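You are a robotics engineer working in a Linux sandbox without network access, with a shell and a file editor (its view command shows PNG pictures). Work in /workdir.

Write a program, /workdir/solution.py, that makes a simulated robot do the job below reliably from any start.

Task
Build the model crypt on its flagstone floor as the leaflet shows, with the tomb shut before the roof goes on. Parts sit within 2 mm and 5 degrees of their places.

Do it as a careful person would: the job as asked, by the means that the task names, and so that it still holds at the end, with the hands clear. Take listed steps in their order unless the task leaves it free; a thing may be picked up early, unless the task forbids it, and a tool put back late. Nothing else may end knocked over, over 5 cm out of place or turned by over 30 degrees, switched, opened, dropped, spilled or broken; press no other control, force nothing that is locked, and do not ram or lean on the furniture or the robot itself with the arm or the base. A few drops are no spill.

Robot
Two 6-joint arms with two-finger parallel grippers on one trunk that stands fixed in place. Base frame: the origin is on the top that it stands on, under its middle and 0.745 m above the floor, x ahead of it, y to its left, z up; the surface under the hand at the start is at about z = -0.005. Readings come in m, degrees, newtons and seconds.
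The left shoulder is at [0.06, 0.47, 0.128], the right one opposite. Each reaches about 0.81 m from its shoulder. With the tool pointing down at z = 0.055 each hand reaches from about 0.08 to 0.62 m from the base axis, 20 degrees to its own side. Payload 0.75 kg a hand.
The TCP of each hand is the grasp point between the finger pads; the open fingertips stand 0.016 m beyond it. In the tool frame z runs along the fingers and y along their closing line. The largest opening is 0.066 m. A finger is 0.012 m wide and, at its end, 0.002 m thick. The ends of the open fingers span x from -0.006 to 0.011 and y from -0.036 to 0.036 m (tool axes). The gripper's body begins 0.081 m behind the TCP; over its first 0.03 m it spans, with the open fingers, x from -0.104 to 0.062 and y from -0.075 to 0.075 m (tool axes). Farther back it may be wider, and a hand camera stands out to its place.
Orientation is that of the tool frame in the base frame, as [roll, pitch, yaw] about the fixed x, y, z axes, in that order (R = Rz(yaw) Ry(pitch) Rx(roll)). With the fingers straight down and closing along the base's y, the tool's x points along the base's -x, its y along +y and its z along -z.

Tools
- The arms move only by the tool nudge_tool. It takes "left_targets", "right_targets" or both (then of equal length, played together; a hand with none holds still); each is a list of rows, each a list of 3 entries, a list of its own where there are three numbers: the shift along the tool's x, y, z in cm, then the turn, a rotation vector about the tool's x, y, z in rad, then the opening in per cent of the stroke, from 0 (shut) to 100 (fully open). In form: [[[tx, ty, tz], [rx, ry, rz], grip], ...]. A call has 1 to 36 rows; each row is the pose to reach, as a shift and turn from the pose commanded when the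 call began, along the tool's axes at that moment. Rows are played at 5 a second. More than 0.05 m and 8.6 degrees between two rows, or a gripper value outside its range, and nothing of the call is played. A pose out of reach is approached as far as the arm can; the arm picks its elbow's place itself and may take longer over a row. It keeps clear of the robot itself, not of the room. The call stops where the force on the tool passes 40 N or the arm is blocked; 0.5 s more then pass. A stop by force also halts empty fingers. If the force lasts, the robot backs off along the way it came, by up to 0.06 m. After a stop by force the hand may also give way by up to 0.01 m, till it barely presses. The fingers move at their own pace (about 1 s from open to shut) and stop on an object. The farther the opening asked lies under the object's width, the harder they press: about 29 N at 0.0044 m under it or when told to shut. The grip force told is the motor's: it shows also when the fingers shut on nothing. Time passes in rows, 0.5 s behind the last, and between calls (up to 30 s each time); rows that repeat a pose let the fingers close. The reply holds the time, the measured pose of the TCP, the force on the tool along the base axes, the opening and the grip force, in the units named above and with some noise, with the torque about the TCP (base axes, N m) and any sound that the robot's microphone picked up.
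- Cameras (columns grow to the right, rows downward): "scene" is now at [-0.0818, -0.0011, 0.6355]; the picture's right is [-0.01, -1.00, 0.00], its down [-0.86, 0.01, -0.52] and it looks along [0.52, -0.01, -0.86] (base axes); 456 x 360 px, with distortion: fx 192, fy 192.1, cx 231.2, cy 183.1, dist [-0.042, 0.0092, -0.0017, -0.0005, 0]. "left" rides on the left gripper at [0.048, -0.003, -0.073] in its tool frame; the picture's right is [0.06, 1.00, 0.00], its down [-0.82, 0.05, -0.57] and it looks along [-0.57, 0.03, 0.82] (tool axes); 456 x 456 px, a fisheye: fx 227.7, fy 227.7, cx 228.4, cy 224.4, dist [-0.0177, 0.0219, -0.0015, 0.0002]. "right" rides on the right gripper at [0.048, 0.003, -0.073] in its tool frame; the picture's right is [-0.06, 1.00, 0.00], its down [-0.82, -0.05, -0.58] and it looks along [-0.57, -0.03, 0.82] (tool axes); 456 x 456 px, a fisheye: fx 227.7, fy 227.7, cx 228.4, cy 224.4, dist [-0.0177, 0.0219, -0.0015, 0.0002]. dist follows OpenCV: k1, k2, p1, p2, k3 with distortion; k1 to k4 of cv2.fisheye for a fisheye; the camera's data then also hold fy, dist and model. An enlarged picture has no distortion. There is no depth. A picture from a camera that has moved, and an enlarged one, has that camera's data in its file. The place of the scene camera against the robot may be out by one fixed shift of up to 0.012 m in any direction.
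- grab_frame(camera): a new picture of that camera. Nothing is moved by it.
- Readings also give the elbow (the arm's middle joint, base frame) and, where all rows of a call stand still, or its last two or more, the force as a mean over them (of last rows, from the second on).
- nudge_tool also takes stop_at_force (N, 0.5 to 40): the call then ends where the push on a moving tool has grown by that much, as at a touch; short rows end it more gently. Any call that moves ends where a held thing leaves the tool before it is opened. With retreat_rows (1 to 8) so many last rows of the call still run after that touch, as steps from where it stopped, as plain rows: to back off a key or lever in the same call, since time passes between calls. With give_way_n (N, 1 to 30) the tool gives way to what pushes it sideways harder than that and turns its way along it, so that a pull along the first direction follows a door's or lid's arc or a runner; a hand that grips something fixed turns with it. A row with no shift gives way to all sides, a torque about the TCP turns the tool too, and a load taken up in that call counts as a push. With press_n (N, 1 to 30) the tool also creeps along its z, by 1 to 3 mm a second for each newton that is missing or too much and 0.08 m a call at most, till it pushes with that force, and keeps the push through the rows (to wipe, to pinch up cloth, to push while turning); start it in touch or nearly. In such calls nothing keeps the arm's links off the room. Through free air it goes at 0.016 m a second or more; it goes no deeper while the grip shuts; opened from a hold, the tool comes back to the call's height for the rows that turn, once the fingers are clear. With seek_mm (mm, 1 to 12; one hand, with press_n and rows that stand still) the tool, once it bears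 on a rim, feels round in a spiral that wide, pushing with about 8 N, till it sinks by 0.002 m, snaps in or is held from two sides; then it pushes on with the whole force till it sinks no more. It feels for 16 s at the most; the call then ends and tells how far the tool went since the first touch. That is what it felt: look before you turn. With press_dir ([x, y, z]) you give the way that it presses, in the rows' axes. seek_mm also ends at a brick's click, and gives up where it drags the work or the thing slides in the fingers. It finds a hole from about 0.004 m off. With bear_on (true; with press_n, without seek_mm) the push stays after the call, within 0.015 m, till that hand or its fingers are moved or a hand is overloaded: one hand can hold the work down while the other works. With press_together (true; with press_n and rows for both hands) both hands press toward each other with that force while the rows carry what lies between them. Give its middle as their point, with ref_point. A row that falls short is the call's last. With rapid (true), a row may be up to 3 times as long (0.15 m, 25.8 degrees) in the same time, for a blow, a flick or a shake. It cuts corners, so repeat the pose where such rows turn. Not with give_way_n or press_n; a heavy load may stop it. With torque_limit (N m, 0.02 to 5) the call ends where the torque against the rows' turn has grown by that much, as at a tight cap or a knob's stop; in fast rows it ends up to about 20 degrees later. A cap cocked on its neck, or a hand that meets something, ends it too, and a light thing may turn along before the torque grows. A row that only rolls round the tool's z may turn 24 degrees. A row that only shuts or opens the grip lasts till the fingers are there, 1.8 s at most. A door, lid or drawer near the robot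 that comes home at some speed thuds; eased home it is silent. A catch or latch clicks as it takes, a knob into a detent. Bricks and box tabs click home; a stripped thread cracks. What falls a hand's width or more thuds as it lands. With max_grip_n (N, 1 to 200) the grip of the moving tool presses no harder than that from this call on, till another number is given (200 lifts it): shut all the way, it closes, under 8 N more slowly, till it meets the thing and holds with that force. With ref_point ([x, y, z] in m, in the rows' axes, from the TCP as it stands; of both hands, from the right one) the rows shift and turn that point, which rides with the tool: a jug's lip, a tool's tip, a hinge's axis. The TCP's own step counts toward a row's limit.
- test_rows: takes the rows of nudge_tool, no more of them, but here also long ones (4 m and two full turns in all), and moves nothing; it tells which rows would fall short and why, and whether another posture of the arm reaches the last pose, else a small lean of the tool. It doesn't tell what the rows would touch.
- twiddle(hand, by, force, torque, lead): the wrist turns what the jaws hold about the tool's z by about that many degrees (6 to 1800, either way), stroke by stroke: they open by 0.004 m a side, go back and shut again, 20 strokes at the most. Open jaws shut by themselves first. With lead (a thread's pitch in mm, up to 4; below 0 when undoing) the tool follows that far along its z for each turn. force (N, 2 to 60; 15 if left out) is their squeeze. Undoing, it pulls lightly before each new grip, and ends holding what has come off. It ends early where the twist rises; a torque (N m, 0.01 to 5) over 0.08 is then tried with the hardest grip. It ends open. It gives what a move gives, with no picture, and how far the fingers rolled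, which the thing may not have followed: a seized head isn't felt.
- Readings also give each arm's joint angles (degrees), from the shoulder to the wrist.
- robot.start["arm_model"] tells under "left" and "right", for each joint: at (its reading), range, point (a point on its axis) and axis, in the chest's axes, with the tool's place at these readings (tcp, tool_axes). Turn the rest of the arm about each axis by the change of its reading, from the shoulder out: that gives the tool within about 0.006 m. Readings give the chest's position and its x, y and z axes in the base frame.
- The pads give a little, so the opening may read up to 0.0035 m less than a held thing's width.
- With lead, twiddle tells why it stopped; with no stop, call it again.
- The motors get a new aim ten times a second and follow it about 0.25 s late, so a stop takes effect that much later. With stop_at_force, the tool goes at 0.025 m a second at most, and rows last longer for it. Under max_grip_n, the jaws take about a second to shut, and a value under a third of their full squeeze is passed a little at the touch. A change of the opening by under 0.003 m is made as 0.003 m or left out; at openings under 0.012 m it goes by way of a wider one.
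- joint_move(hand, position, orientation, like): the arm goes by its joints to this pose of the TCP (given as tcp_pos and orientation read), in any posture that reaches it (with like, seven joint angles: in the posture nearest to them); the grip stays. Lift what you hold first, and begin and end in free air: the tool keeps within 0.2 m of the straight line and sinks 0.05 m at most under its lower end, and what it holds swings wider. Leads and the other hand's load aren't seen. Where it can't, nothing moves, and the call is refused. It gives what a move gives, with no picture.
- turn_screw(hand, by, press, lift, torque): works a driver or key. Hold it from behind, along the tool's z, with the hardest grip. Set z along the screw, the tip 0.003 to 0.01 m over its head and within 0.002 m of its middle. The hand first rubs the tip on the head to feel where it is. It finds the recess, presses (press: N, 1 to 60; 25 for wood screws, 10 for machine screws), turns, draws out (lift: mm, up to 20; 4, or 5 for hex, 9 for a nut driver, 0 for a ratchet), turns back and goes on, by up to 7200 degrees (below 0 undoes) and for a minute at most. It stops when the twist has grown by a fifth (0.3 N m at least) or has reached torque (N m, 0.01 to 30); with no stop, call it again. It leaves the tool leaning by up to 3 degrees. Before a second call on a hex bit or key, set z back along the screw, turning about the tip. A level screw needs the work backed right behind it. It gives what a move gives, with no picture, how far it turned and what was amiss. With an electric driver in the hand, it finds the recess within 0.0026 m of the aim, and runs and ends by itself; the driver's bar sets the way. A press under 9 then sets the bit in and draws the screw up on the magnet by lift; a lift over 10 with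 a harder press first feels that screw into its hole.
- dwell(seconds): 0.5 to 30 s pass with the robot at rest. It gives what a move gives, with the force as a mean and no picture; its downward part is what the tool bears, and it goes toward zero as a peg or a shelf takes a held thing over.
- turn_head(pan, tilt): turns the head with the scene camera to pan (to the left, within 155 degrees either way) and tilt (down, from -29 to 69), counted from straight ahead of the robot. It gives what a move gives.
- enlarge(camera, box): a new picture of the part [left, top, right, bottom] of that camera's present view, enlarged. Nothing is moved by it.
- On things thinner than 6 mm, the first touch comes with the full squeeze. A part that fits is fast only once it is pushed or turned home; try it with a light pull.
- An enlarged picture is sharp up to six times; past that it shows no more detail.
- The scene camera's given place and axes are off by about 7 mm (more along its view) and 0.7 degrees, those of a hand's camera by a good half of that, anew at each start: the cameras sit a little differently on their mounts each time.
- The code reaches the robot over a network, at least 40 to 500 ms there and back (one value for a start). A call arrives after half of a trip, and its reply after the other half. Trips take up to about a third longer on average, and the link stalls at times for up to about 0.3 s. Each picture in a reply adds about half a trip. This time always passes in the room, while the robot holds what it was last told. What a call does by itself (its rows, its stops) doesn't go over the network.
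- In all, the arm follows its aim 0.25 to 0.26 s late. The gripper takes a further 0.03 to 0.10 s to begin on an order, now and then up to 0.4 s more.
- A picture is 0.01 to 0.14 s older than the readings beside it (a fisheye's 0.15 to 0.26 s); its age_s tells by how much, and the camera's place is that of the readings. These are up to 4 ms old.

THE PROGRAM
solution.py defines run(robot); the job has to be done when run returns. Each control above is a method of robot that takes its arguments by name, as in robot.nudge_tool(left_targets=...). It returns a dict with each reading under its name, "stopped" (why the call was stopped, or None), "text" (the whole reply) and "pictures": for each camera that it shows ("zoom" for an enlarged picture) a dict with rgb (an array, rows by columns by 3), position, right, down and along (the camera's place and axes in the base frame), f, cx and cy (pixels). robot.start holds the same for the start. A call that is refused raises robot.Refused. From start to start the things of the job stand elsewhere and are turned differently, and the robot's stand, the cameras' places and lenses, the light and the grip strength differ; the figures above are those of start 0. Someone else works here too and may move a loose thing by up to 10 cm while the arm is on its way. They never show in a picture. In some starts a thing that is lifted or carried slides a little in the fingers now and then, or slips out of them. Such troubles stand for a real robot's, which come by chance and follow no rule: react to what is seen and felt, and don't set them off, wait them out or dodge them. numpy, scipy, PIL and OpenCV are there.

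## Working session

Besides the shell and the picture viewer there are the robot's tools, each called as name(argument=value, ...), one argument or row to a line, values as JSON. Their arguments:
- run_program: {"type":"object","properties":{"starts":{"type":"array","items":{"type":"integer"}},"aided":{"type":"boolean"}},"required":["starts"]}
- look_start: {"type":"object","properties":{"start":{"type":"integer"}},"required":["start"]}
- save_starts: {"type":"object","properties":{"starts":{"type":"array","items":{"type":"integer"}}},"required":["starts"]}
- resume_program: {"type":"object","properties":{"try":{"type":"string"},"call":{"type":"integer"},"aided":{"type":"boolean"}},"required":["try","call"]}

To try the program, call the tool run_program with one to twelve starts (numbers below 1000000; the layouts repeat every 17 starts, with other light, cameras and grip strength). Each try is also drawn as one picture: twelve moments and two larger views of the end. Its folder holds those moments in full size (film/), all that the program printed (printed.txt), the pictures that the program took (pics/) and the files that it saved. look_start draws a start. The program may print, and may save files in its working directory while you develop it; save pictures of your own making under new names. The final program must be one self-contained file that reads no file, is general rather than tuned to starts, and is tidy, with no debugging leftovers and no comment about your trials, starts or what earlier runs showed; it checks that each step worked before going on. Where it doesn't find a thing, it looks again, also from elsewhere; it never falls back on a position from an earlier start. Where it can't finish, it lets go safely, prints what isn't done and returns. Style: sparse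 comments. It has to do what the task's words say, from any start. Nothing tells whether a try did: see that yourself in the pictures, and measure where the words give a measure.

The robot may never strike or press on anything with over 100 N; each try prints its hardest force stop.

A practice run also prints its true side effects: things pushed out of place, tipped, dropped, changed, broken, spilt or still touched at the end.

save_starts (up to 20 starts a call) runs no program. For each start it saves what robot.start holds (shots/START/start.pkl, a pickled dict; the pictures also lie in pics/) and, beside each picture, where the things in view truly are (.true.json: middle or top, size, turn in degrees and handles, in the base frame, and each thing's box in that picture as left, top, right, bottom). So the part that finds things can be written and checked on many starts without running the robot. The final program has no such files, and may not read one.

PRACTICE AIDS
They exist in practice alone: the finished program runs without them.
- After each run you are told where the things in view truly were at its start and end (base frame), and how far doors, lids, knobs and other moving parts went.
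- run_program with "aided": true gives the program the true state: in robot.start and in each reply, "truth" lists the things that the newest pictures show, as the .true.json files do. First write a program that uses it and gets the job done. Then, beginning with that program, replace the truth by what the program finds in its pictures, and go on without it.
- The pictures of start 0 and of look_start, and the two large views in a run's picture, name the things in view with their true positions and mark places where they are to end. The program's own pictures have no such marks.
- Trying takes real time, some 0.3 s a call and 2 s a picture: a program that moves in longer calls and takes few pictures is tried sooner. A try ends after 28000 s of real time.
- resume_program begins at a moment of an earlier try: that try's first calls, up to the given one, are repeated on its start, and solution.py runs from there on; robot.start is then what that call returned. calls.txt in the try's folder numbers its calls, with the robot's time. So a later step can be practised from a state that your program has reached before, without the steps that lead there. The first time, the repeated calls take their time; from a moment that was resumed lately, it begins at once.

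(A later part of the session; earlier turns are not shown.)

View /workdir/pics/a.png

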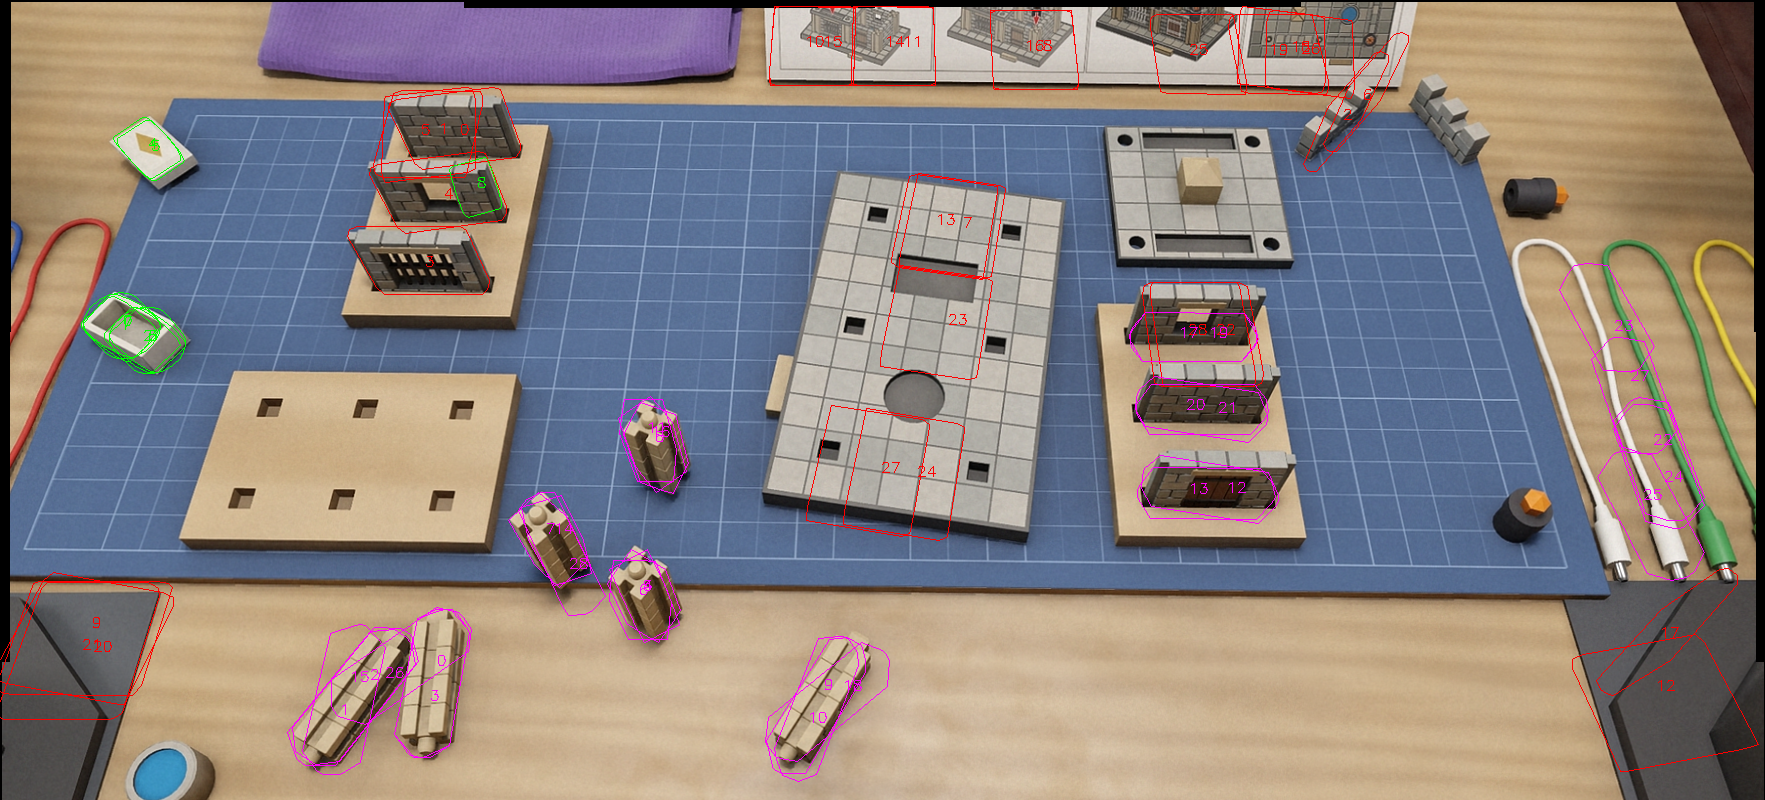

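```bash
cd /workdir && ls && ls src dev runs && wc -l src/*.py
```

```text
dev
pics
runs
shots
solution.py
src
start0
dev:
c1.py
c2.py
cal20.pkl
cal21.pkl
cal27.pkl
cal30.pkl
cal31.pkl
d1.py
det.pkl
exp1.py
exp2.py
exp3.py
exp4.py
exp5.py
exp6.py
f1.py
lib.py
m1.py
m2.py
m3.py
mont.py
ov.pkl
t1.py

runs:
002_start1
003_start15
004_start15
005_start15
006_start14
006_start15
007_start15
008_start20
008_start21
008_start27
008_start30
008_start31
009_start15
010_start102
010_start103
010_start104
010_start105
010_start106
010_start107
010_start108
010_start109
010_start110
010_start111
010_start112
010_start113
011_start114
011_start115
011_start116
011_start117
011_start118
012_start107
013_start107

src:
a_geom.py
b_view.py
c_shape.py
d_parts.py
d_parts2.py
e_fit.py
f_survey.py
g_arm.py
  132 src/a_geom.py
   55 src/b_view.py
  149 src/c_shape.py
  123 src/d_parts.py
   47 src/d_parts2.py
  155 src/e_fit.py
  256 src/f_survey.py
  191 src/g_arm.py
 1108 total
```

```bash
cd /workdir && cat src/a_geom.py src/b_view.py src/c_shape.py
```

```text
import itertools
import math

import cv2
import numpy as np
from scipy.spatial.transform import Rotation

MM = 1e-3
DEG = math.pi / 180
EX, EY, EZ = np.eye(3)


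# ---------------------------------------------------------------- geometry

def rot(v):
    return cv2.Rodrigues(np.asarray(v, float))[0]


def rotvec(R):
    w = np.array([R[2, 1] - R[1, 2], R[0, 2] - R[2, 0], R[1, 0] - R[0, 1]]) / 2
    s, c = math.sqrt(w @ w), (R[0, 0] + R[1, 1] + R[2, 2] - 1) / 2
    if c < -0.99:
        return Rotation.from_matrix(R).as_rotvec()
    return w * (math.atan2(s, c) / s) if s > 1e-12 else w


def rx(a):
    c, s = math.cos(a), math.sin(a)
    return np.array([[1, 0, 0], [0, c, -s], [0, s, c]])


def ry(a):
    c, s = math.cos(a), math.sin(a)
    return np.array([[c, 0, s], [0, 1, 0], [-s, 0, c]])


def rz(a):
    c, s = math.cos(a), math.sin(a)
    return np.array([[c, -s, 0], [s, c, 0], [0, 0, 1]])


def pose(p=(0, 0, 0), R=None):
    T = np.eye(4)
    T[:3, 3] = p
    if R is not None:
        T[:3, :3] = R
    return T


def inv(T):
    return pose(-T[:3, :3].T @ T[:3, 3], T[:3, :3].T)


def apply(T, pts):
    return np.asarray(pts) @ T[:3, :3].T + T[:3, 3]


def norm(v):
    return np.sqrt(np.einsum("...i,...i", v, v))


def unit(v):
    return np.asarray(v) / np.maximum(norm(v), 1e-12)[..., None]


def shifted(T, d):
    return pose(T[:3, 3] + d, T[:3, :3])


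def moved(T, d):
    """T shifted by d[:3] and turned about its own origin by d[3:], both in outer axes."""
    return pose(T[:3, 3] + d[:3], rot(d[3:]) @ T[:3, :3])


def delta(A, B):
    """The d for which moved(A, d) is B."""
    return np.r_[B[:3, 3] - A[:3, 3], rotvec(B[:3, :3] @ A[:3, :3].T)]


def blend(A, B, t):
    return moved(A, t * delta(A, B))


def wrap(a):
    return (a + math.pi) % (2 * math.pi) - math.pi


def yaw_of(T):
    return math.atan2(T[1, 0], T[0, 0])


# ---------------------------------------------------------------- kinematics

SHOULDER = {"left": np.array([0.06, 0.47, 0.128]), "right": np.array([0.06, -0.47, 0.128])}
UPPER, FORE, HAND = math.hypot(0.05955, 0.3), 0.3, 0.1997
CRANK = math.atan2(0.05955, 0.3)


def chain(side, q):
    """Elbow, wrist and tool pose at the six joint angles q."""
    R = rz(q[0])
    elbow = SHOULDER[side] + UPPER * (R @ ry(q[1] + CRANK))[:, 2]
    R = R @ ry(q[1] + q[2])
    wrist = elbow + FORE * R[:, 2]
    R = R @ rz(q[3]) @ ry(q[4]) @ rz(q[5])
    return elbow, wrist, pose(wrist + HAND * R[:, 2], R)


def fk(side, q):
    return chain(side, q)[2]


def ik(side, T):
    w = T[:3, 3] - HAND * T[:3, 2] - SHOULDER[side]
    c = (w @ w - UPPER ** 2 - FORE ** 2) / (2 * UPPER * FORE)
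    if abs(c) >= 1:
        return None
    bend = math.acos(c)
    lean = math.atan2(math.hypot(w[0], w[1]), w[2]) - math.atan2(FORE * math.sin(bend), UPPER + FORE * c)
    waist = math.atan2(w[1], w[0])
    M = (rz(waist) @ ry(lean + bend)).T @ T[:3, :3]
    return np.array([waist, lean - CRANK, bend + CRANK, math.atan2(M[1, 2], M[0, 2]),
                     math.acos(max(-1.0, min(1.0, M[2, 2]))), math.atan2(M[2, 1], -M[2, 0])])


def jacobian(side, q):
    elbow, wrist, T = chain(side, q)
    across = rz(q[0])[:, 1]
    fore = rz(q[0]) @ ry(q[1] + q[2])
    axes = np.array([EZ, across, across, fore[:, 2], (fore @ rz(q[3]))[:, 1], T[:3, 2]])
    points = np.array([SHOULDER[side], SHOULDER[side], elbow, wrist, wrist, wrist])
    return np.c_[np.cross(axes, T[:3, 3] - points), axes].T


# ---------------------------------------------------------------- pictures

class View:
    """An undistorted picture and the pose T of its camera."""

    def __init__(self, picture):
        self.rgb = np.ascontiguousarray(picture["rgb"])
        self.f, self.c = picture["f"], np.array([picture["cx"], picture["cy"]])
        u, _, vt = np.linalg.svd(np.c_[picture["right"], picture["down"], picture["along"]])
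        self.T = pose(picture["position"], u @ vt)
        self.size = np.array(self.rgb.shape[1::-1])
        self.soft = cv2.GaussianBlur(self.rgb.astype(np.float32), (0, 0), 0.6)
        self.grain = 1 + 0.7 * float(np.percentile(norm(self.soft[2::5, ::5] - self.soft[:-2:5, ::5]), 30))

    def project(self, pts):
        p = (pts - self.T[:3, 3]) @ self.T[:3, :3]
        return self.c + self.f * p[..., :2] / np.maximum(p[..., 2:], 1e-3)

    def rays(self, uv):
        d = (np.asarray(uv, float) - self.c) / self.f
        return np.concatenate([d, np.ones_like(d[..., :1])], -1) @ self.T[:3, :3].T

    def on_level(self, uv, z):
        d = self.rays(uv)
        return self.T[:3, 3] + d * (z - self.T[2, 3]) / d[..., 2:]

    def holds(self, uv, margin=2):
        return np.all((uv > margin) & (uv < self.size - 1 - margin), -1)


def sample(image, uv):
    flat = np.ascontiguousarray(uv, np.float32).reshape(-1, 2)
    n = len(flat)
    grid = np.pad(flat, ((0, -n % 512 if n else 512), (0, 0))).reshape(-1, 512, 2)
    out = cv2.remap(image, grid, None, cv2.INTER_LINEAR, borderMode=cv2.BORDER_REPLICATE)
    return out.reshape(-1, *image.shape[2:])[:n].reshape(uv.shape[:-1] + image.shape[2:])


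def stitch(tiles):
    """One picture from enlargements that were taken from the same camera pose."""
    f = float(np.median([t["f"] for t in tiles]))
    spans = np.array([[(np.array(p) - (t["cx"], t["cy"])) * f / t["f"] for p in ((0, 0), t["rgb"].shape[1::-1])]
                      for t in tiles])
    low = np.floor(spans[:, 0].min(0))
    size = tuple(int(n) for n in spans[:, 1].max(0) - low)
    total = np.zeros(size[::-1] + (4,), np.float32)
    for t, span in zip(tiles, spans):
        ramps = [np.clip(np.minimum(np.arange(n), np.arange(n)[::-1]) - 1, 0, 8) for n in t["rgb"].shape[:2]]
        weight = np.outer(*ramps)[..., None].astype(np.float32)
        M = np.c_[np.eye(2) * f / t["f"], span[0] - low]
        total += cv2.warpAffine(np.concatenate([t["rgb"] * weight, weight], 2), M, size)
    rgb = (total[..., :3] / np.maximum(total[..., 3:], 1e-3)).round().astype(np.uint8)
    return dict(tiles[0], rgb=rgb, f=f, cx=-low[0], cy=-low[1])


# ---------------------------------------------------------------- shapes

FINE, CREASE, OUTLINE = -1, 0, 1
COLOURS = ("stone", "sand", "dark", "flame", "water", "gold", "mat", "any")


class Shape:
    """Convex solids and visible edges, given in mm and kept in m."""

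    def __init__(self):
        self.planes, self.corners, self.edges, self.spots, self.cache = [], [], [], np.zeros((0, 7)), {}

    def edge(self, a, b, n1=EZ, n2=None, dark=(0, 0, 0), style=CREASE):
        """dark points to the darker side if that is known."""
        self.edges.append(np.r_[np.multiply(a, MM), np.multiply(b, MM), n1, n1 if n2 is None else n2, dark, style])

    def patch(self, ring, normal=EZ, inside=0, colour=None, style=CREASE):
        """A flat outline whose inside is darker (1), lighter (-1) or either (0)."""
        ring = np.array(ring, float)
        for a, b in zip(ring, np.roll(ring, -1, 0)):
            side = unit(np.cross(normal, b - a))
            self.edge(a, b, normal, dark=side * inside * np.sign(side @ (ring.mean(0) - a)), style=style)
        if colour:
            self.paint(ring, normal, colour)

    def paint(self, ring, normal, colour):
        """Spreads spots of a colour over a face, in place of those that were there."""
        sides = np.roll(ring, -1, 0) - ring
        inward = unit(np.cross(normal, sides))
        inward *= np.sign(np.sum(inward * (ring.mean(0) - ring), 1))[:, None]

        def depth(pts):
            return (pts @ inward.T - np.sum(inward * ring, 1)).min(1) - 3 * np.abs((pts - ring[0]) @ normal)

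        reach = norm(ring - ring.mean(0)).max()
        steps = np.arange(-12, 13) * max(2.5, reach / 12)
        u = unit(sides[np.argmax(norm(sides))])
        pts = (ring.mean(0) + steps[:, None, None] * u + steps[:, None] * np.cross(normal, u)).reshape(-1, 3)
        pts = pts[depth(pts) > 0.9]
        fresh = np.c_[pts * MM, np.tile(np.r_[normal, COLOURS.index(colour)], (len(pts), 1))]
        self.spots = np.r_[self.spots[depth(self.spots[:, :3] / MM) < -1.5], fresh]

    def loft(self, *rings, colour=None, smooth=False, lines=True, skip=()):
        """The convex solid through rings of equally many corners; skip lists rings that show no edge."""
        rings = np.array(rings, float)
        middle, n = rings.mean((0, 1)), rings.shape[1]

        def face(pts):
            normal = unit(np.cross(pts - pts[0], np.roll(pts, -1, 0) - pts[0]).sum(0))
            normal *= np.sign(normal @ (pts.mean(0) - middle))
            planes.append(np.r_[normal, (rings @ normal).max() * MM])
            if colour:
                self.paint(pts, normal, colour)
            return normal

        planes = []
        bands = [[face(rings[0])] * n]
        for a, b in zip(rings, rings[1:]):
            bands.append([face(np.array([a[i - 1], a[i], b[i], b[i - 1]])) for i in range(n)])
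        bands.append([face(rings[-1])] * n)
        for k, i in itertools.product(range(len(rings) * lines), range(n)):
            if k not in skip:
                soft = bands[k][i] @ bands[k + 1][i] > 0.85
                self.edge(rings[k, i - 1], rings[k, i], bands[k][i], bands[k + 1][i], style=OUTLINE * soft)
            if k:
                self.edge(rings[k - 1, i], rings[k, i], bands[k][i], bands[k][(i + 1) % n], style=OUTLINE * smooth)
        self.planes.append(np.array(planes))
        self.corners.append(rings.reshape(-1, 3) * MM)
        return self

    def box(self, x, y, z, **how):
        return self.loft(*[[(x[0], y[0], h), (x[1], y[0], h), (x[1], y[1], h), (x[0], y[1], h)] for h in z], **how)

    def done(self):
        self.vertices = np.concatenate(self.corners)
        self.low, self.high = self.vertices.min(0), self.vertices.max(0)
        self.middle, self.radius = (self.low + self.high) / 2, norm(self.high - self.low) / 2
        return self

    def marks(self, spacing):
        """Points along the edges: place, tangent, both face normals, dark side, style."""
        level = round(2 * math.log2(max(spacing, 0.4 * MM) / MM))
        if level not in self.cache:
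            e = np.array(self.edges)
            count = np.maximum(np.round(norm(e[:, 3:6] - e[:, :3]) / (MM * 2 ** (level / 2))), 1).astype(int)
            t = np.concatenate([(np.arange(n) + 0.5) / n for n in count])[:, None]
            e = np.repeat(e, count, 0)
            self.cache[level] = np.c_[e[:, :3] * (1 - t) + e[:, 3:6] * t, unit(e[:, 3:6] - e[:, :3]), e[:, 6:]]
        return self.cache[level]

    def hides(self, eye, pts, grow=-0.08 * MM):
        """Which of the points lie behind this shape as seen from eye (all in its own frame)."""
        d = pts - eye
        t = np.clip(d @ (self.middle - eye) / np.sum(d * d, 1), 0, 1)
        near = np.flatnonzero(norm(eye + d * t[:, None] - self.middle) < self.radius + abs(grow))
        hidden = np.zeros(len(pts), bool)
        for planes in self.planes if len(near) else ():
            room = (planes[:, 3] + grow - planes[:, :3] @ eye)[:, None]
            rate = planes[:, :3] @ d[near].T + 1e-15
            t = room / rate
            hidden[near] |= np.where(rate < 0, t, 0).max(0) < np.where(rate > 0, t, 1).min(0)
        return hidden

    def distance(self, pts):
        """A lower bound of each point's distance from the shape; negative inside."""
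        return np.min([(p[:, :3] @ pts.T - p[:, 3:]).max(0) for p in self.planes], 0)

    def seen(self, eye, spacing):
        m = self.marks(spacing)
        sight = unit(eye - m[:, :3])
        a, b = np.sum(sight * m[:, 6:9], 1), np.sum(sight * m[:, 9:12], 1)
        m = m[np.where(m[:, 15] == OUTLINE, a * b < 0, np.maximum(a, b) > 0.1)]
        return m[~self.hides(eye, m[:, :3])]

    def spots_seen(self, eye):
        s = self.spots[np.sum(unit(eye - self.spots[:, :3]) * self.spots[:, 3:6], 1) > 0.25]
        return s[~self.hides(eye, s[:, :3])]

    def sketch(self, sight, R):
        """64 marks and 32 spots that show when the shape is turned by R: offset, tangent, colour or -1."""
        key = tuple(np.round(5 * unit(sight @ R)))
        if key not in self.cache:
            eye = sight @ R + self.middle
            marks, spots = self.seen(eye, self.radius / 14), self.spots_seen(eye)
            marks, spots = thinned(marks[marks[:, 15] != FINE], 64), thinned(spots[np.argsort(spots[:, 6])], 32)
            rows = np.zeros((96, 7)) - np.eye(7)[6]
            rows[:len(marks), :6] = np.c_[marks[:, :3] - self.middle, marks[:, 3:6]]
            rows[64:64 + len(spots), [0, 1, 2, 6]] = np.c_[spots[:, :3] - self.middle, spots[:, 6]]
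            self.cache[key] = rows
        rows = self.cache[key]
        return np.hstack([rows[:, :3] @ R.T, rows[:, 3:6] @ R.T, rows[:, 6:]])


def thinned(rows, count):
    return rows[np.linspace(0, len(rows) - 1, min(count, len(rows))).astype(int)]


def oblong(w, d, z, at=(0, 0)):
    return [(at[0] + x * w / 2, at[1] + y * d / 2, z) for x, y in ((-1, -1), (1, -1), (1, 1), (-1, 1))]


def circle(r, z, at=(0, 0), n=24):
    return [(at[0] + r * math.cos(a), at[1] + r * math.sin(a), z) for a in np.arange(n) * 2 * math.pi / n]


def upright(x, z, y):
    return [(x[0], y, z[0]), (x[1], y, z[0]), (x[1], y, z[1]), (x[0], y, z[1])]
```

```bash
cd /workdir && cat src/d_parts.py src/d_parts2.py src/e_fit.py
```

```text
# ---------------------------------------------------------------- the kit

SIDES = (-1, 1)
OPENINGS = {"plain": None, "window": (10, 18), "barred": (18, 9), "door": (13.5, 0)}


def joint(shape, a, b, normal, width=0.7):
    across = unit(np.cross(normal, np.subtract(b, a)))
    for e in SIDES:
        shape.edge(a + e * across * width / 2, b + e * across * width / 2, normal, dark=-e * across, style=FINE)


def floor_shape():
    s = Shape().box((-110, 110), (-70, 70), (-16, 0), colour="stone")
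    s.box((22, 58), (-80, -70), (-16, -6.5), colour="sand")
    for i, j in itertools.product(range(-5, 6), range(-3, 4)):
        s.patch(oblong(18.5, 18.3, 0.3, (i * 19.636, j * 19.43)), inside=-1, style=FINE)
    s.edges = [e for e in s.edges if abs(abs(e[0] + e[3]) / 2 - 0.04) > 0.0112
               or abs(e[1] + e[4]) / 2 > (0.021 if e[0] < 0 else 0.0108)]
    for at in itertools.product((-80, 0, 80), (-40, 40)):
        s.patch(oblong(11.1, 11.1, 0.3, at), inside=1, colour="dark")
    s.patch(oblong(27.6, 47.6, 0.3, (-40, 0)), inside=1)
    s.patch(circle(16.75, 0.3, (40, 0)), inside=1)
    return s.done()


def tomb_shape():
    s = Shape().loft(oblong(23, 43, 0), oblong(26, 46, 2), oblong(26, 46, 20), colour="stone")
    s.patch(oblong(18, 38, 20), inside=1)
    return s.done()


def lid_shape():
    s = Shape().loft(oblong(28, 48, 7), oblong(28, 48, 15), oblong(19, 39, 18), colour="stone")
    s.loft(oblong(14, 34, 0), oblong(17, 37, 2), oblong(17, 37, 7), skip=(2,))
    s.patch([(6, 0, 18), (0, 14.7, 18), (-6, 0, 18), (0, -14.7, 18)], inside=1, colour="gold")
    return s.done()


def well_shape():
    s = Shape().loft(circle(14.8, 0), circle(16, 1.5), circle(16, 21), circle(15, 22), smooth=True, colour="stone")
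    s.patch(circle(11.9, 22), inside=1, colour="water")
    return s.done()


def pillar_shape():
    s = Shape().box((-6, 6), (-6, 6), (0, 56), lines=False, colour="sand")
    for x, y in itertools.product(SIDES, SIDES):
        s.box((x * 3.07, x * 10), (y * 3.07, y * 10), (0, 56), colour="sand")
    for R in (rz(k * math.pi / 2) for k in range(4)):
        for e, z in zip(SIDES, (0, 56)):
            s.edge(R @ (6, -3.07, z), R @ (6, 3.07, z), R @ EX, e * EZ)
            s.edge(R @ (6, e * 3.07, 0), R @ (6, e * 3.07, 56), R @ EX)
            for course in (14, 28, 42):
                joint(s, R @ (10, e * 3.07, course), R @ (10, e * 10, course), R @ EX, 0.5)
    s.loft(oblong(8, 8, -7), oblong(10, 10, -5.5), oblong(10, 10, 0), skip=(2,), colour="sand")
    return s.loft(circle(4, 56, n=12), circle(4, 61, n=12), circle(3, 63, n=12), smooth=True, colour="sand").done()


def wall_shape(opening=None, gap=0):
    s = Shape().box((-29.3, 29.3), (-4.9, 4.9), (0, 54), colour="stone")
    for e in SIDES:
        s.loft(oblong(2.7, 2.5, 0, (e * 30.65, 0)), *[oblong(4.2, 5, z, (e * 31.4, 0)) for z in (4, 54)], colour="stone")
        if opening:
            half, sill = opening
            s.patch(upright((-half, half), (sill, 45), e * 4.9), e * EY, colour="any")
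            s.patch(upright((-half - 3, half + 3), (45, 50), e * 5), e * EY, colour="sand")
        for z, x in itertools.product((9, 18, 27, 36, 45), SIDES):
            start = opening[0] + 3 if opening and z >= opening[1] else gap
            joint(s, (x * start, e * 4.9, z), (x * 29.3, e * 4.9, z), e * EY)
    for x in (-14.8, 0, 14.8):
        joint(s, (x, -4.9, 54), (x, 4.9, 54), EZ)
    return s.done()


def roof_shape():
    s = Shape().box((-52, 52), (-52, 52), (0, 10), colour="stone")
    for i, j in itertools.product(range(-2, 3), repeat=2):
        s.patch(oblong(19.5, 19.5, 10, (i * 20.5, j * 20.5)), inside=-1, style=FINE)
    s.edges = [e for e in s.edges if not (abs(e[0] + e[3]) < 0.025 and abs(abs(e[1] + e[4]) - 0.082) < 0.004)]
    for y in (-40, 40):
        s.patch(oblong(57.6, 13.4, 10, (0, y)), inside=1)
        for x in (-40, 40):
            s.patch(circle(4.8, 10, (x, y), 12), inside=1, colour="dark")
    return s.loft(oblong(22, 22, 10), oblong(22, 22, 28), oblong(0.2, 0.2, 33), colour="sand").done()


def battlement_shape():
    s = Shape().loft(oblong(54, 10, 0), oblong(56, 12, 1.5), oblong(56, 12, 16), colour="stone")
    for x in (-22, 0, 22):
        s.box((x - 6, x + 6), (-6, 6), (16, 24), colour="stone")
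    return s.done()


def brazier_shape():
    s = Shape().loft(circle(10, 0), circle(10, 17.5), smooth=True, skip=(1,), colour="dark")
    s.loft(circle(11, 17.5), circle(11, 22.5), smooth=True, colour="dark")
    s.patch(circle(4.8, 0, n=12), -EZ, inside=1)
    rings = [circle(r, z, n=8) for r, z in ((5, 22.5), (6.2, 30.7), (0.2, 35.7))]
    return s.loft(*rings, lines=False, colour="flame").done()


def rack_shape(size, hole, places):
    s = Shape().loft(oblong(*size, 0), oblong(*size, 14), colour="sand")
    for at in places:
        s.patch(oblong(*hole, 14, at), inside=1)
    return s.done()


def finger_shape(width):
    s = Shape()
    for e in SIDES:
        def at(x, y, z):
            return x, e * (width / MM / 2 + y), z

        tip = [at(0.5, 0, 16), at(10.5, 0, 16), at(10.5, 1.8, 16), at(0.5, 1.8, 16)]
        s.loft(tip, [at(-23, 6.5, -49), at(23, 6.5, -49), at(23, 31, -49), at(-23, 31, -49)], lines=False)
        s.edge(tip[0], tip[1], -EZ, dark=e * EY)
        s.edge(tip[0], at(-16.1, 4.6, -30), -EZ, dark=e * EY)
        s.edge(tip[2], at(15.6, 13.5, -10), -EZ, dark=-EX)
    return s.done()


UP = np.eye(3)
ON_SIDE, ON_END, ON_TOP = rx(math.pi / 2), ry(math.pi / 2), rx(math.pi)


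class Kind:
    """A sort of thing.

    fold: how often it repeats in a turn about z. rests: how it can lie. twin: a pose that looks much alike.
    hollows: sockets and slots as x, y, half length, half width and bottom in mm.
    """

    def __init__(self, name, shape, count, fold, rests=(UP,), twin=None, hollows=None):
        self.name, self.shape, self.count, self.fold = name, shape, count, fold
        self.rests, self.twin, self.hollows = rests, twin, hollows
        self.turns = [pose(R=rz(2 * math.pi * k / fold)) for k in range(fold)]


SOCKETS = list(itertools.product((-80, 0, 80), (-40, 40)))
RACK_SOCKETS = list(itertools.product((-52, 0, 52), (-27.5, 27.5)))
RACK_SLOTS = [(0, -50), (0, 0), (0, 50)]
ROUND = 24

FLOOR = Kind("floor", floor_shape(), 1, 1, twin=pose(R=rz(math.pi)), hollows=[(*at, 8, 8, -7) for at in SOCKETS])
PILLAR_RACK = Kind("pillar rack", rack_shape((156, 100), (12, 12), RACK_SOCKETS), 1, 2,
                   hollows=[(*at, 9, 9, 7) for at in RACK_SOCKETS])
WALL_RACK = Kind("wall rack", rack_shape((96, 145), (69, 12), ()), 2, 2,
                 hollows=[(*at, 38, 9, 6) for at in RACK_SLOTS])
TOMB = Kind("tomb", tomb_shape(), 1, 2, (UP, ON_SIDE, ON_END, ON_TOP))
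LID = Kind("lid", lid_shape(), 1, 2, (UP, ON_SIDE, ON_END, ON_TOP))
WELL = Kind("well", well_shape(), 1, ROUND, (UP, ON_SIDE, ON_TOP))
PILLAR = Kind("pillar", pillar_shape(), 6, 4, (UP, ON_SIDE), pose((0, 0, 0.056), ON_TOP))
WALL = Kind("wall", wall_shape(gap=21), 6, 2, (UP, ON_SIDE))
ROOF = Kind("roof", roof_shape(), 1, 2, twin=pose(R=rz(math.pi / 2)))
BATTLEMENT = Kind("battlement", battlement_shape(), 2, 2, (UP, ON_SIDE, ON_TOP))
BRAZIER = Kind("brazier", brazier_shape(), 2, ROUND, (UP, ON_SIDE))
KINDS = (FLOOR, PILLAR_RACK, WALL_RACK, ROOF, WALL, BATTLEMENT, TOMB, LID, WELL, BRAZIER, PILLAR)


class Thing:
    def __init__(self, kind, T, score=0.0):
        self.kind, self.shape, self.name, self.T, self.score = kind, kind.shape, kind.name, T, score

    @property
    def middle(self):
        return apply(self.T, self.shape.middle)


# ---------------------------------------------------------------- fitting shapes to edges

def spread(shift, turn, axes=None):
    """Square root of a pose covariance, from deviations in mm and degrees along the given axes."""
    axes = np.eye(3) if axes is None else axes
    return np.kron(np.eye(2), axes) * np.r_[np.ones(3) * shift * MM, np.ones(3) * turn * DEG]


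def carried(L, arm):
    """The spread L of a rigid motion, taken at a point that lies arm away."""
    return np.r_[L[:3] + np.cross(L[3:].T, arm).T, L[3:]]


def root(C):
    w, v = np.linalg.eigh(C)
    return v * np.sqrt(np.maximum(w, 0))


def covered(eye, pts, cover):
    """Which points are hidden by the cover, a list of shapes with their poses and margins."""
    hidden = np.zeros(len(pts), bool)
    if len(pts):
        axis = unit(pts.mean(0) - eye)
        cone = math.acos(min((unit(pts - eye) @ axis).min(), 1))
        for shape, T, grow in cover:
            d = apply(T, shape.middle) - eye
            far = math.sqrt(d @ d)
            if d @ axis > far * math.cos(cone + math.asin(min(1.1 * shape.radius / far, 1))):
                hidden |= shape.hides((eye - T[:3, 3]) @ T[:3, :3], (pts - T[:3, 3]) @ T[:3, :3], grow)
    return hidden


class Edges:
    """The edges that a picture shows across the visible marks of a shape at the pose T."""

    def __init__(self, view, shape, T, reach, cover=(), count=500):
        eye = view.T[:3, 3]
        pixel = norm(apply(T, shape.middle) - eye) / view.f
        m = shape.seen(apply(inv(T), eye), max(3 * pixel, shape.radius / 60))
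        pts = apply(T, m[:, :3])
        uv = view.project(pts)
        along = view.project(pts + m[:, 3:6] @ T[:3, :3].T * pixel) - uv
        keep = view.holds(uv, 3) & ((pts - eye) @ view.T[:3, 2] > 0.02) & (norm(along) > 0.12)
        keep[keep] = ~covered(eye, pts[keep], cover)
        self.share = keep.sum() / max(len(m), 1)
        keep = thinned(np.flatnonzero(keep), count)
        self.n, self.reach = len(keep), reach
        self.marks, self.uv, pts, along = m[keep], uv[keep], pts[keep], along[keep]
        self.weight, along = np.minimum(norm(along), 1), unit(along)
        self.normal = np.c_[-along[:, 1], along[:, 0]]
        p = (pts - eye) @ view.T[:3, :3]
        g = np.c_[self.normal, -np.sum(self.normal * p[:, :2], 1) / p[:, 2]] * view.f / p[:, 2:] @ view.T[:3, :3].T
        self.J = np.c_[g, np.cross(pts - T[:3, 3], g)]
        dark = np.sign(np.sum(g * (self.marks[:, 12:15] @ T[:3, :3].T), 1))

        s = np.arange(-reach - 2, reach + 3)
        grid = self.uv[:, None, None] + s[:, None] * self.normal[:, None, None]
        rows = sample(view.soft, grid + np.array([-1.5, 0, 1.5])[:, None, None] * along[:, None, None])
        profile = rows.mean(1)
        slope = (profile[:, 2:] - profile[:, :-2]) / 2
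        power = norm(slope)
        lengthwise = norm(rows[:, 2, 2:-2] - rows[:, 0, 2:-2]) / 3
        a, b, c = power[:, :-2], power[:, 1:-1], power[:, 2:]
        peak = (b > a) & (b >= c) & (slope[:, 1:-1].sum(2) * dark[:, None] <= 0)
        faint = view.grain + profile[:, 2:-2].mean(2) / 80
        strength = peak * b ** 2 / (b ** 2 + faint ** 2 + 3 * lengthwise ** 2) * (0.7 + 0.3 * b / (b + 15))
        halo = cv2.dilate(np.ascontiguousarray(b), np.ones((1, 9))) if self.n else b
        strength *= np.minimum(1, 4 * b / (halo + 1e-6))
        where = s[2:-2] + (a - c) / np.minimum(2 * (a - 2 * b + c), -1e-6) * peak
        best = np.argsort(-strength, 1)[:, :3 + reach // 3]
        self.at, self.strength = np.take_along_axis(where, best, 1), np.take_along_axis(strength, best, 1)

    def support(self, d, blur):
        return self.strength * np.exp(-0.5 * ((self.at - (self.J @ d)[:, None]) / blur) ** 2)

    def scores(self, D, blur):
        s = np.arange(-2 * self.reach - 1, 2 * self.reach + 2, dtype=np.float32) / 2
        table = (self.strength[..., None] * np.exp(-0.5 * ((self.at[..., None] - s) / blur) ** 2)).max(1)
        table[:, [0, -1]] = 0
        column = np.clip(2 * (self.J @ D) + len(s) // 2 + 0.5, 0, len(s) - 1).astype(int)
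        return self.weight @ np.take_along_axis(table, column, 1)

    def equations(self, d, blur):
        w = self.support(d, blur)
        total = w.sum(1)
        aim = (w * self.at).sum(1) / (total + 1e-9)
        JW = self.J.T * self.weight * total / (total + 0.25)
        return JW @ self.J, JW @ aim


class Fit:
    """The pose near T, within the spread L, at which a shape's edges lie best on those of the pictures.

    sights lists pairs of a view and what covers it. score is the share of the visible edges that was found.
    """

    def __init__(self, shape, T, L, sights, search=True):
        self.T, self.score, self.n, self.share, self.L = T, 0.0, 0, 0.0, L
        x = np.zeros(L.shape[1])
        rng = np.random.default_rng(0)

        def gather(reach, count):
            found = [Edges(view, shape, moved(T, L @ x), reach, cover, count) for view, cover in sights]
            return [e for e in found if e.n >= 8]

        def settle(y, blurs):
            for blur in blurs:
                H, b = map(sum, zip(*[e.equations(L @ (y - x), blur) for e in found]))
                H, b = L.T @ H @ L / (2 * blur) ** 2, L.T @ b / (2 * blur) ** 2
                y = np.linalg.solve(H + np.eye(len(x)), b + H @ x)
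            return y, H + np.eye(len(x))

        def merit(y):
            return sum(e.weight @ e.support(L @ (y - x), 1.0).max(1) for e in found) / total - 0.004 * y @ y

        found = gather(4, 300)
        width = np.eye(len(x))
        for _ in range(2 * search):
            if not found:
                return
            doubt = max(np.percentile(norm(e.J @ L @ width), 85) for e in found)
            if doubt < 1.2:
                break
            found = gather(int(min(3 * doubt + 3, 60)), 300)
            total = sum(e.weight.sum() for e in found)
            Y = x[:, None] + 1.2 * width @ rng.normal(size=(len(x), 1200))
            Y[:, 0] = x
            metric = sum((e.J @ L).T @ (e.J @ L) for e in found) / sum(e.n for e in found)
            for blur in np.geomspace(np.clip(doubt / 3, 1.5, 5), 1.2, 4):
                value = sum(e.scores(L @ (Y - x[:, None]), blur) for e in found) / total - 0.004 * np.sum(Y * Y, 0)
                Y = Y[:, np.argsort(-value)[:300]]
                Z, elite = Y.T @ root(metric), []
                free = np.ones(len(Z), bool)
                while free.any() and len(elite) < 20:
                    elite.append(np.argmax(free))
                    free &= norm(Z - Z[elite[-1]]) > 0.8 * blur
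                top = Y[:, elite]
                jitter = root(np.linalg.inv(4 * np.eye(len(x)) + metric * 3 / blur ** 2))
                Y = np.c_[top, np.repeat(top, 30, 1) + jitter @ rng.normal(size=(len(x), 30 * len(elite)))]
            x = max((settle(y, (2, 1.5, 1.2, 1))[0] for y in top.T[:8]), key=merit)
            width = root(np.linalg.inv(np.eye(len(x)) + metric * 40 / doubt ** 2))
        for blurs in ((2, 1.5, 1.2, 1), (1, 0.8, 0.7, 0.7)):
            found = gather(5, 700)
            if not found:
                return
            y, H = settle(x, blurs)
            total = sum(e.weight.sum() for e in found)
            self.hits = found[0].support(L @ (y - x), 1.0).max(1)
            score, x = merit(y) + 0.004 * y @ y, y
        self.T, self.score, self.strain = moved(T, L @ x), score, math.sqrt(x @ x)
        self.n, self.share = sum(e.n for e in found), max(e.share for e in found)
        self.L = L @ root(np.linalg.inv(H))
        self.edges = found[0]
```

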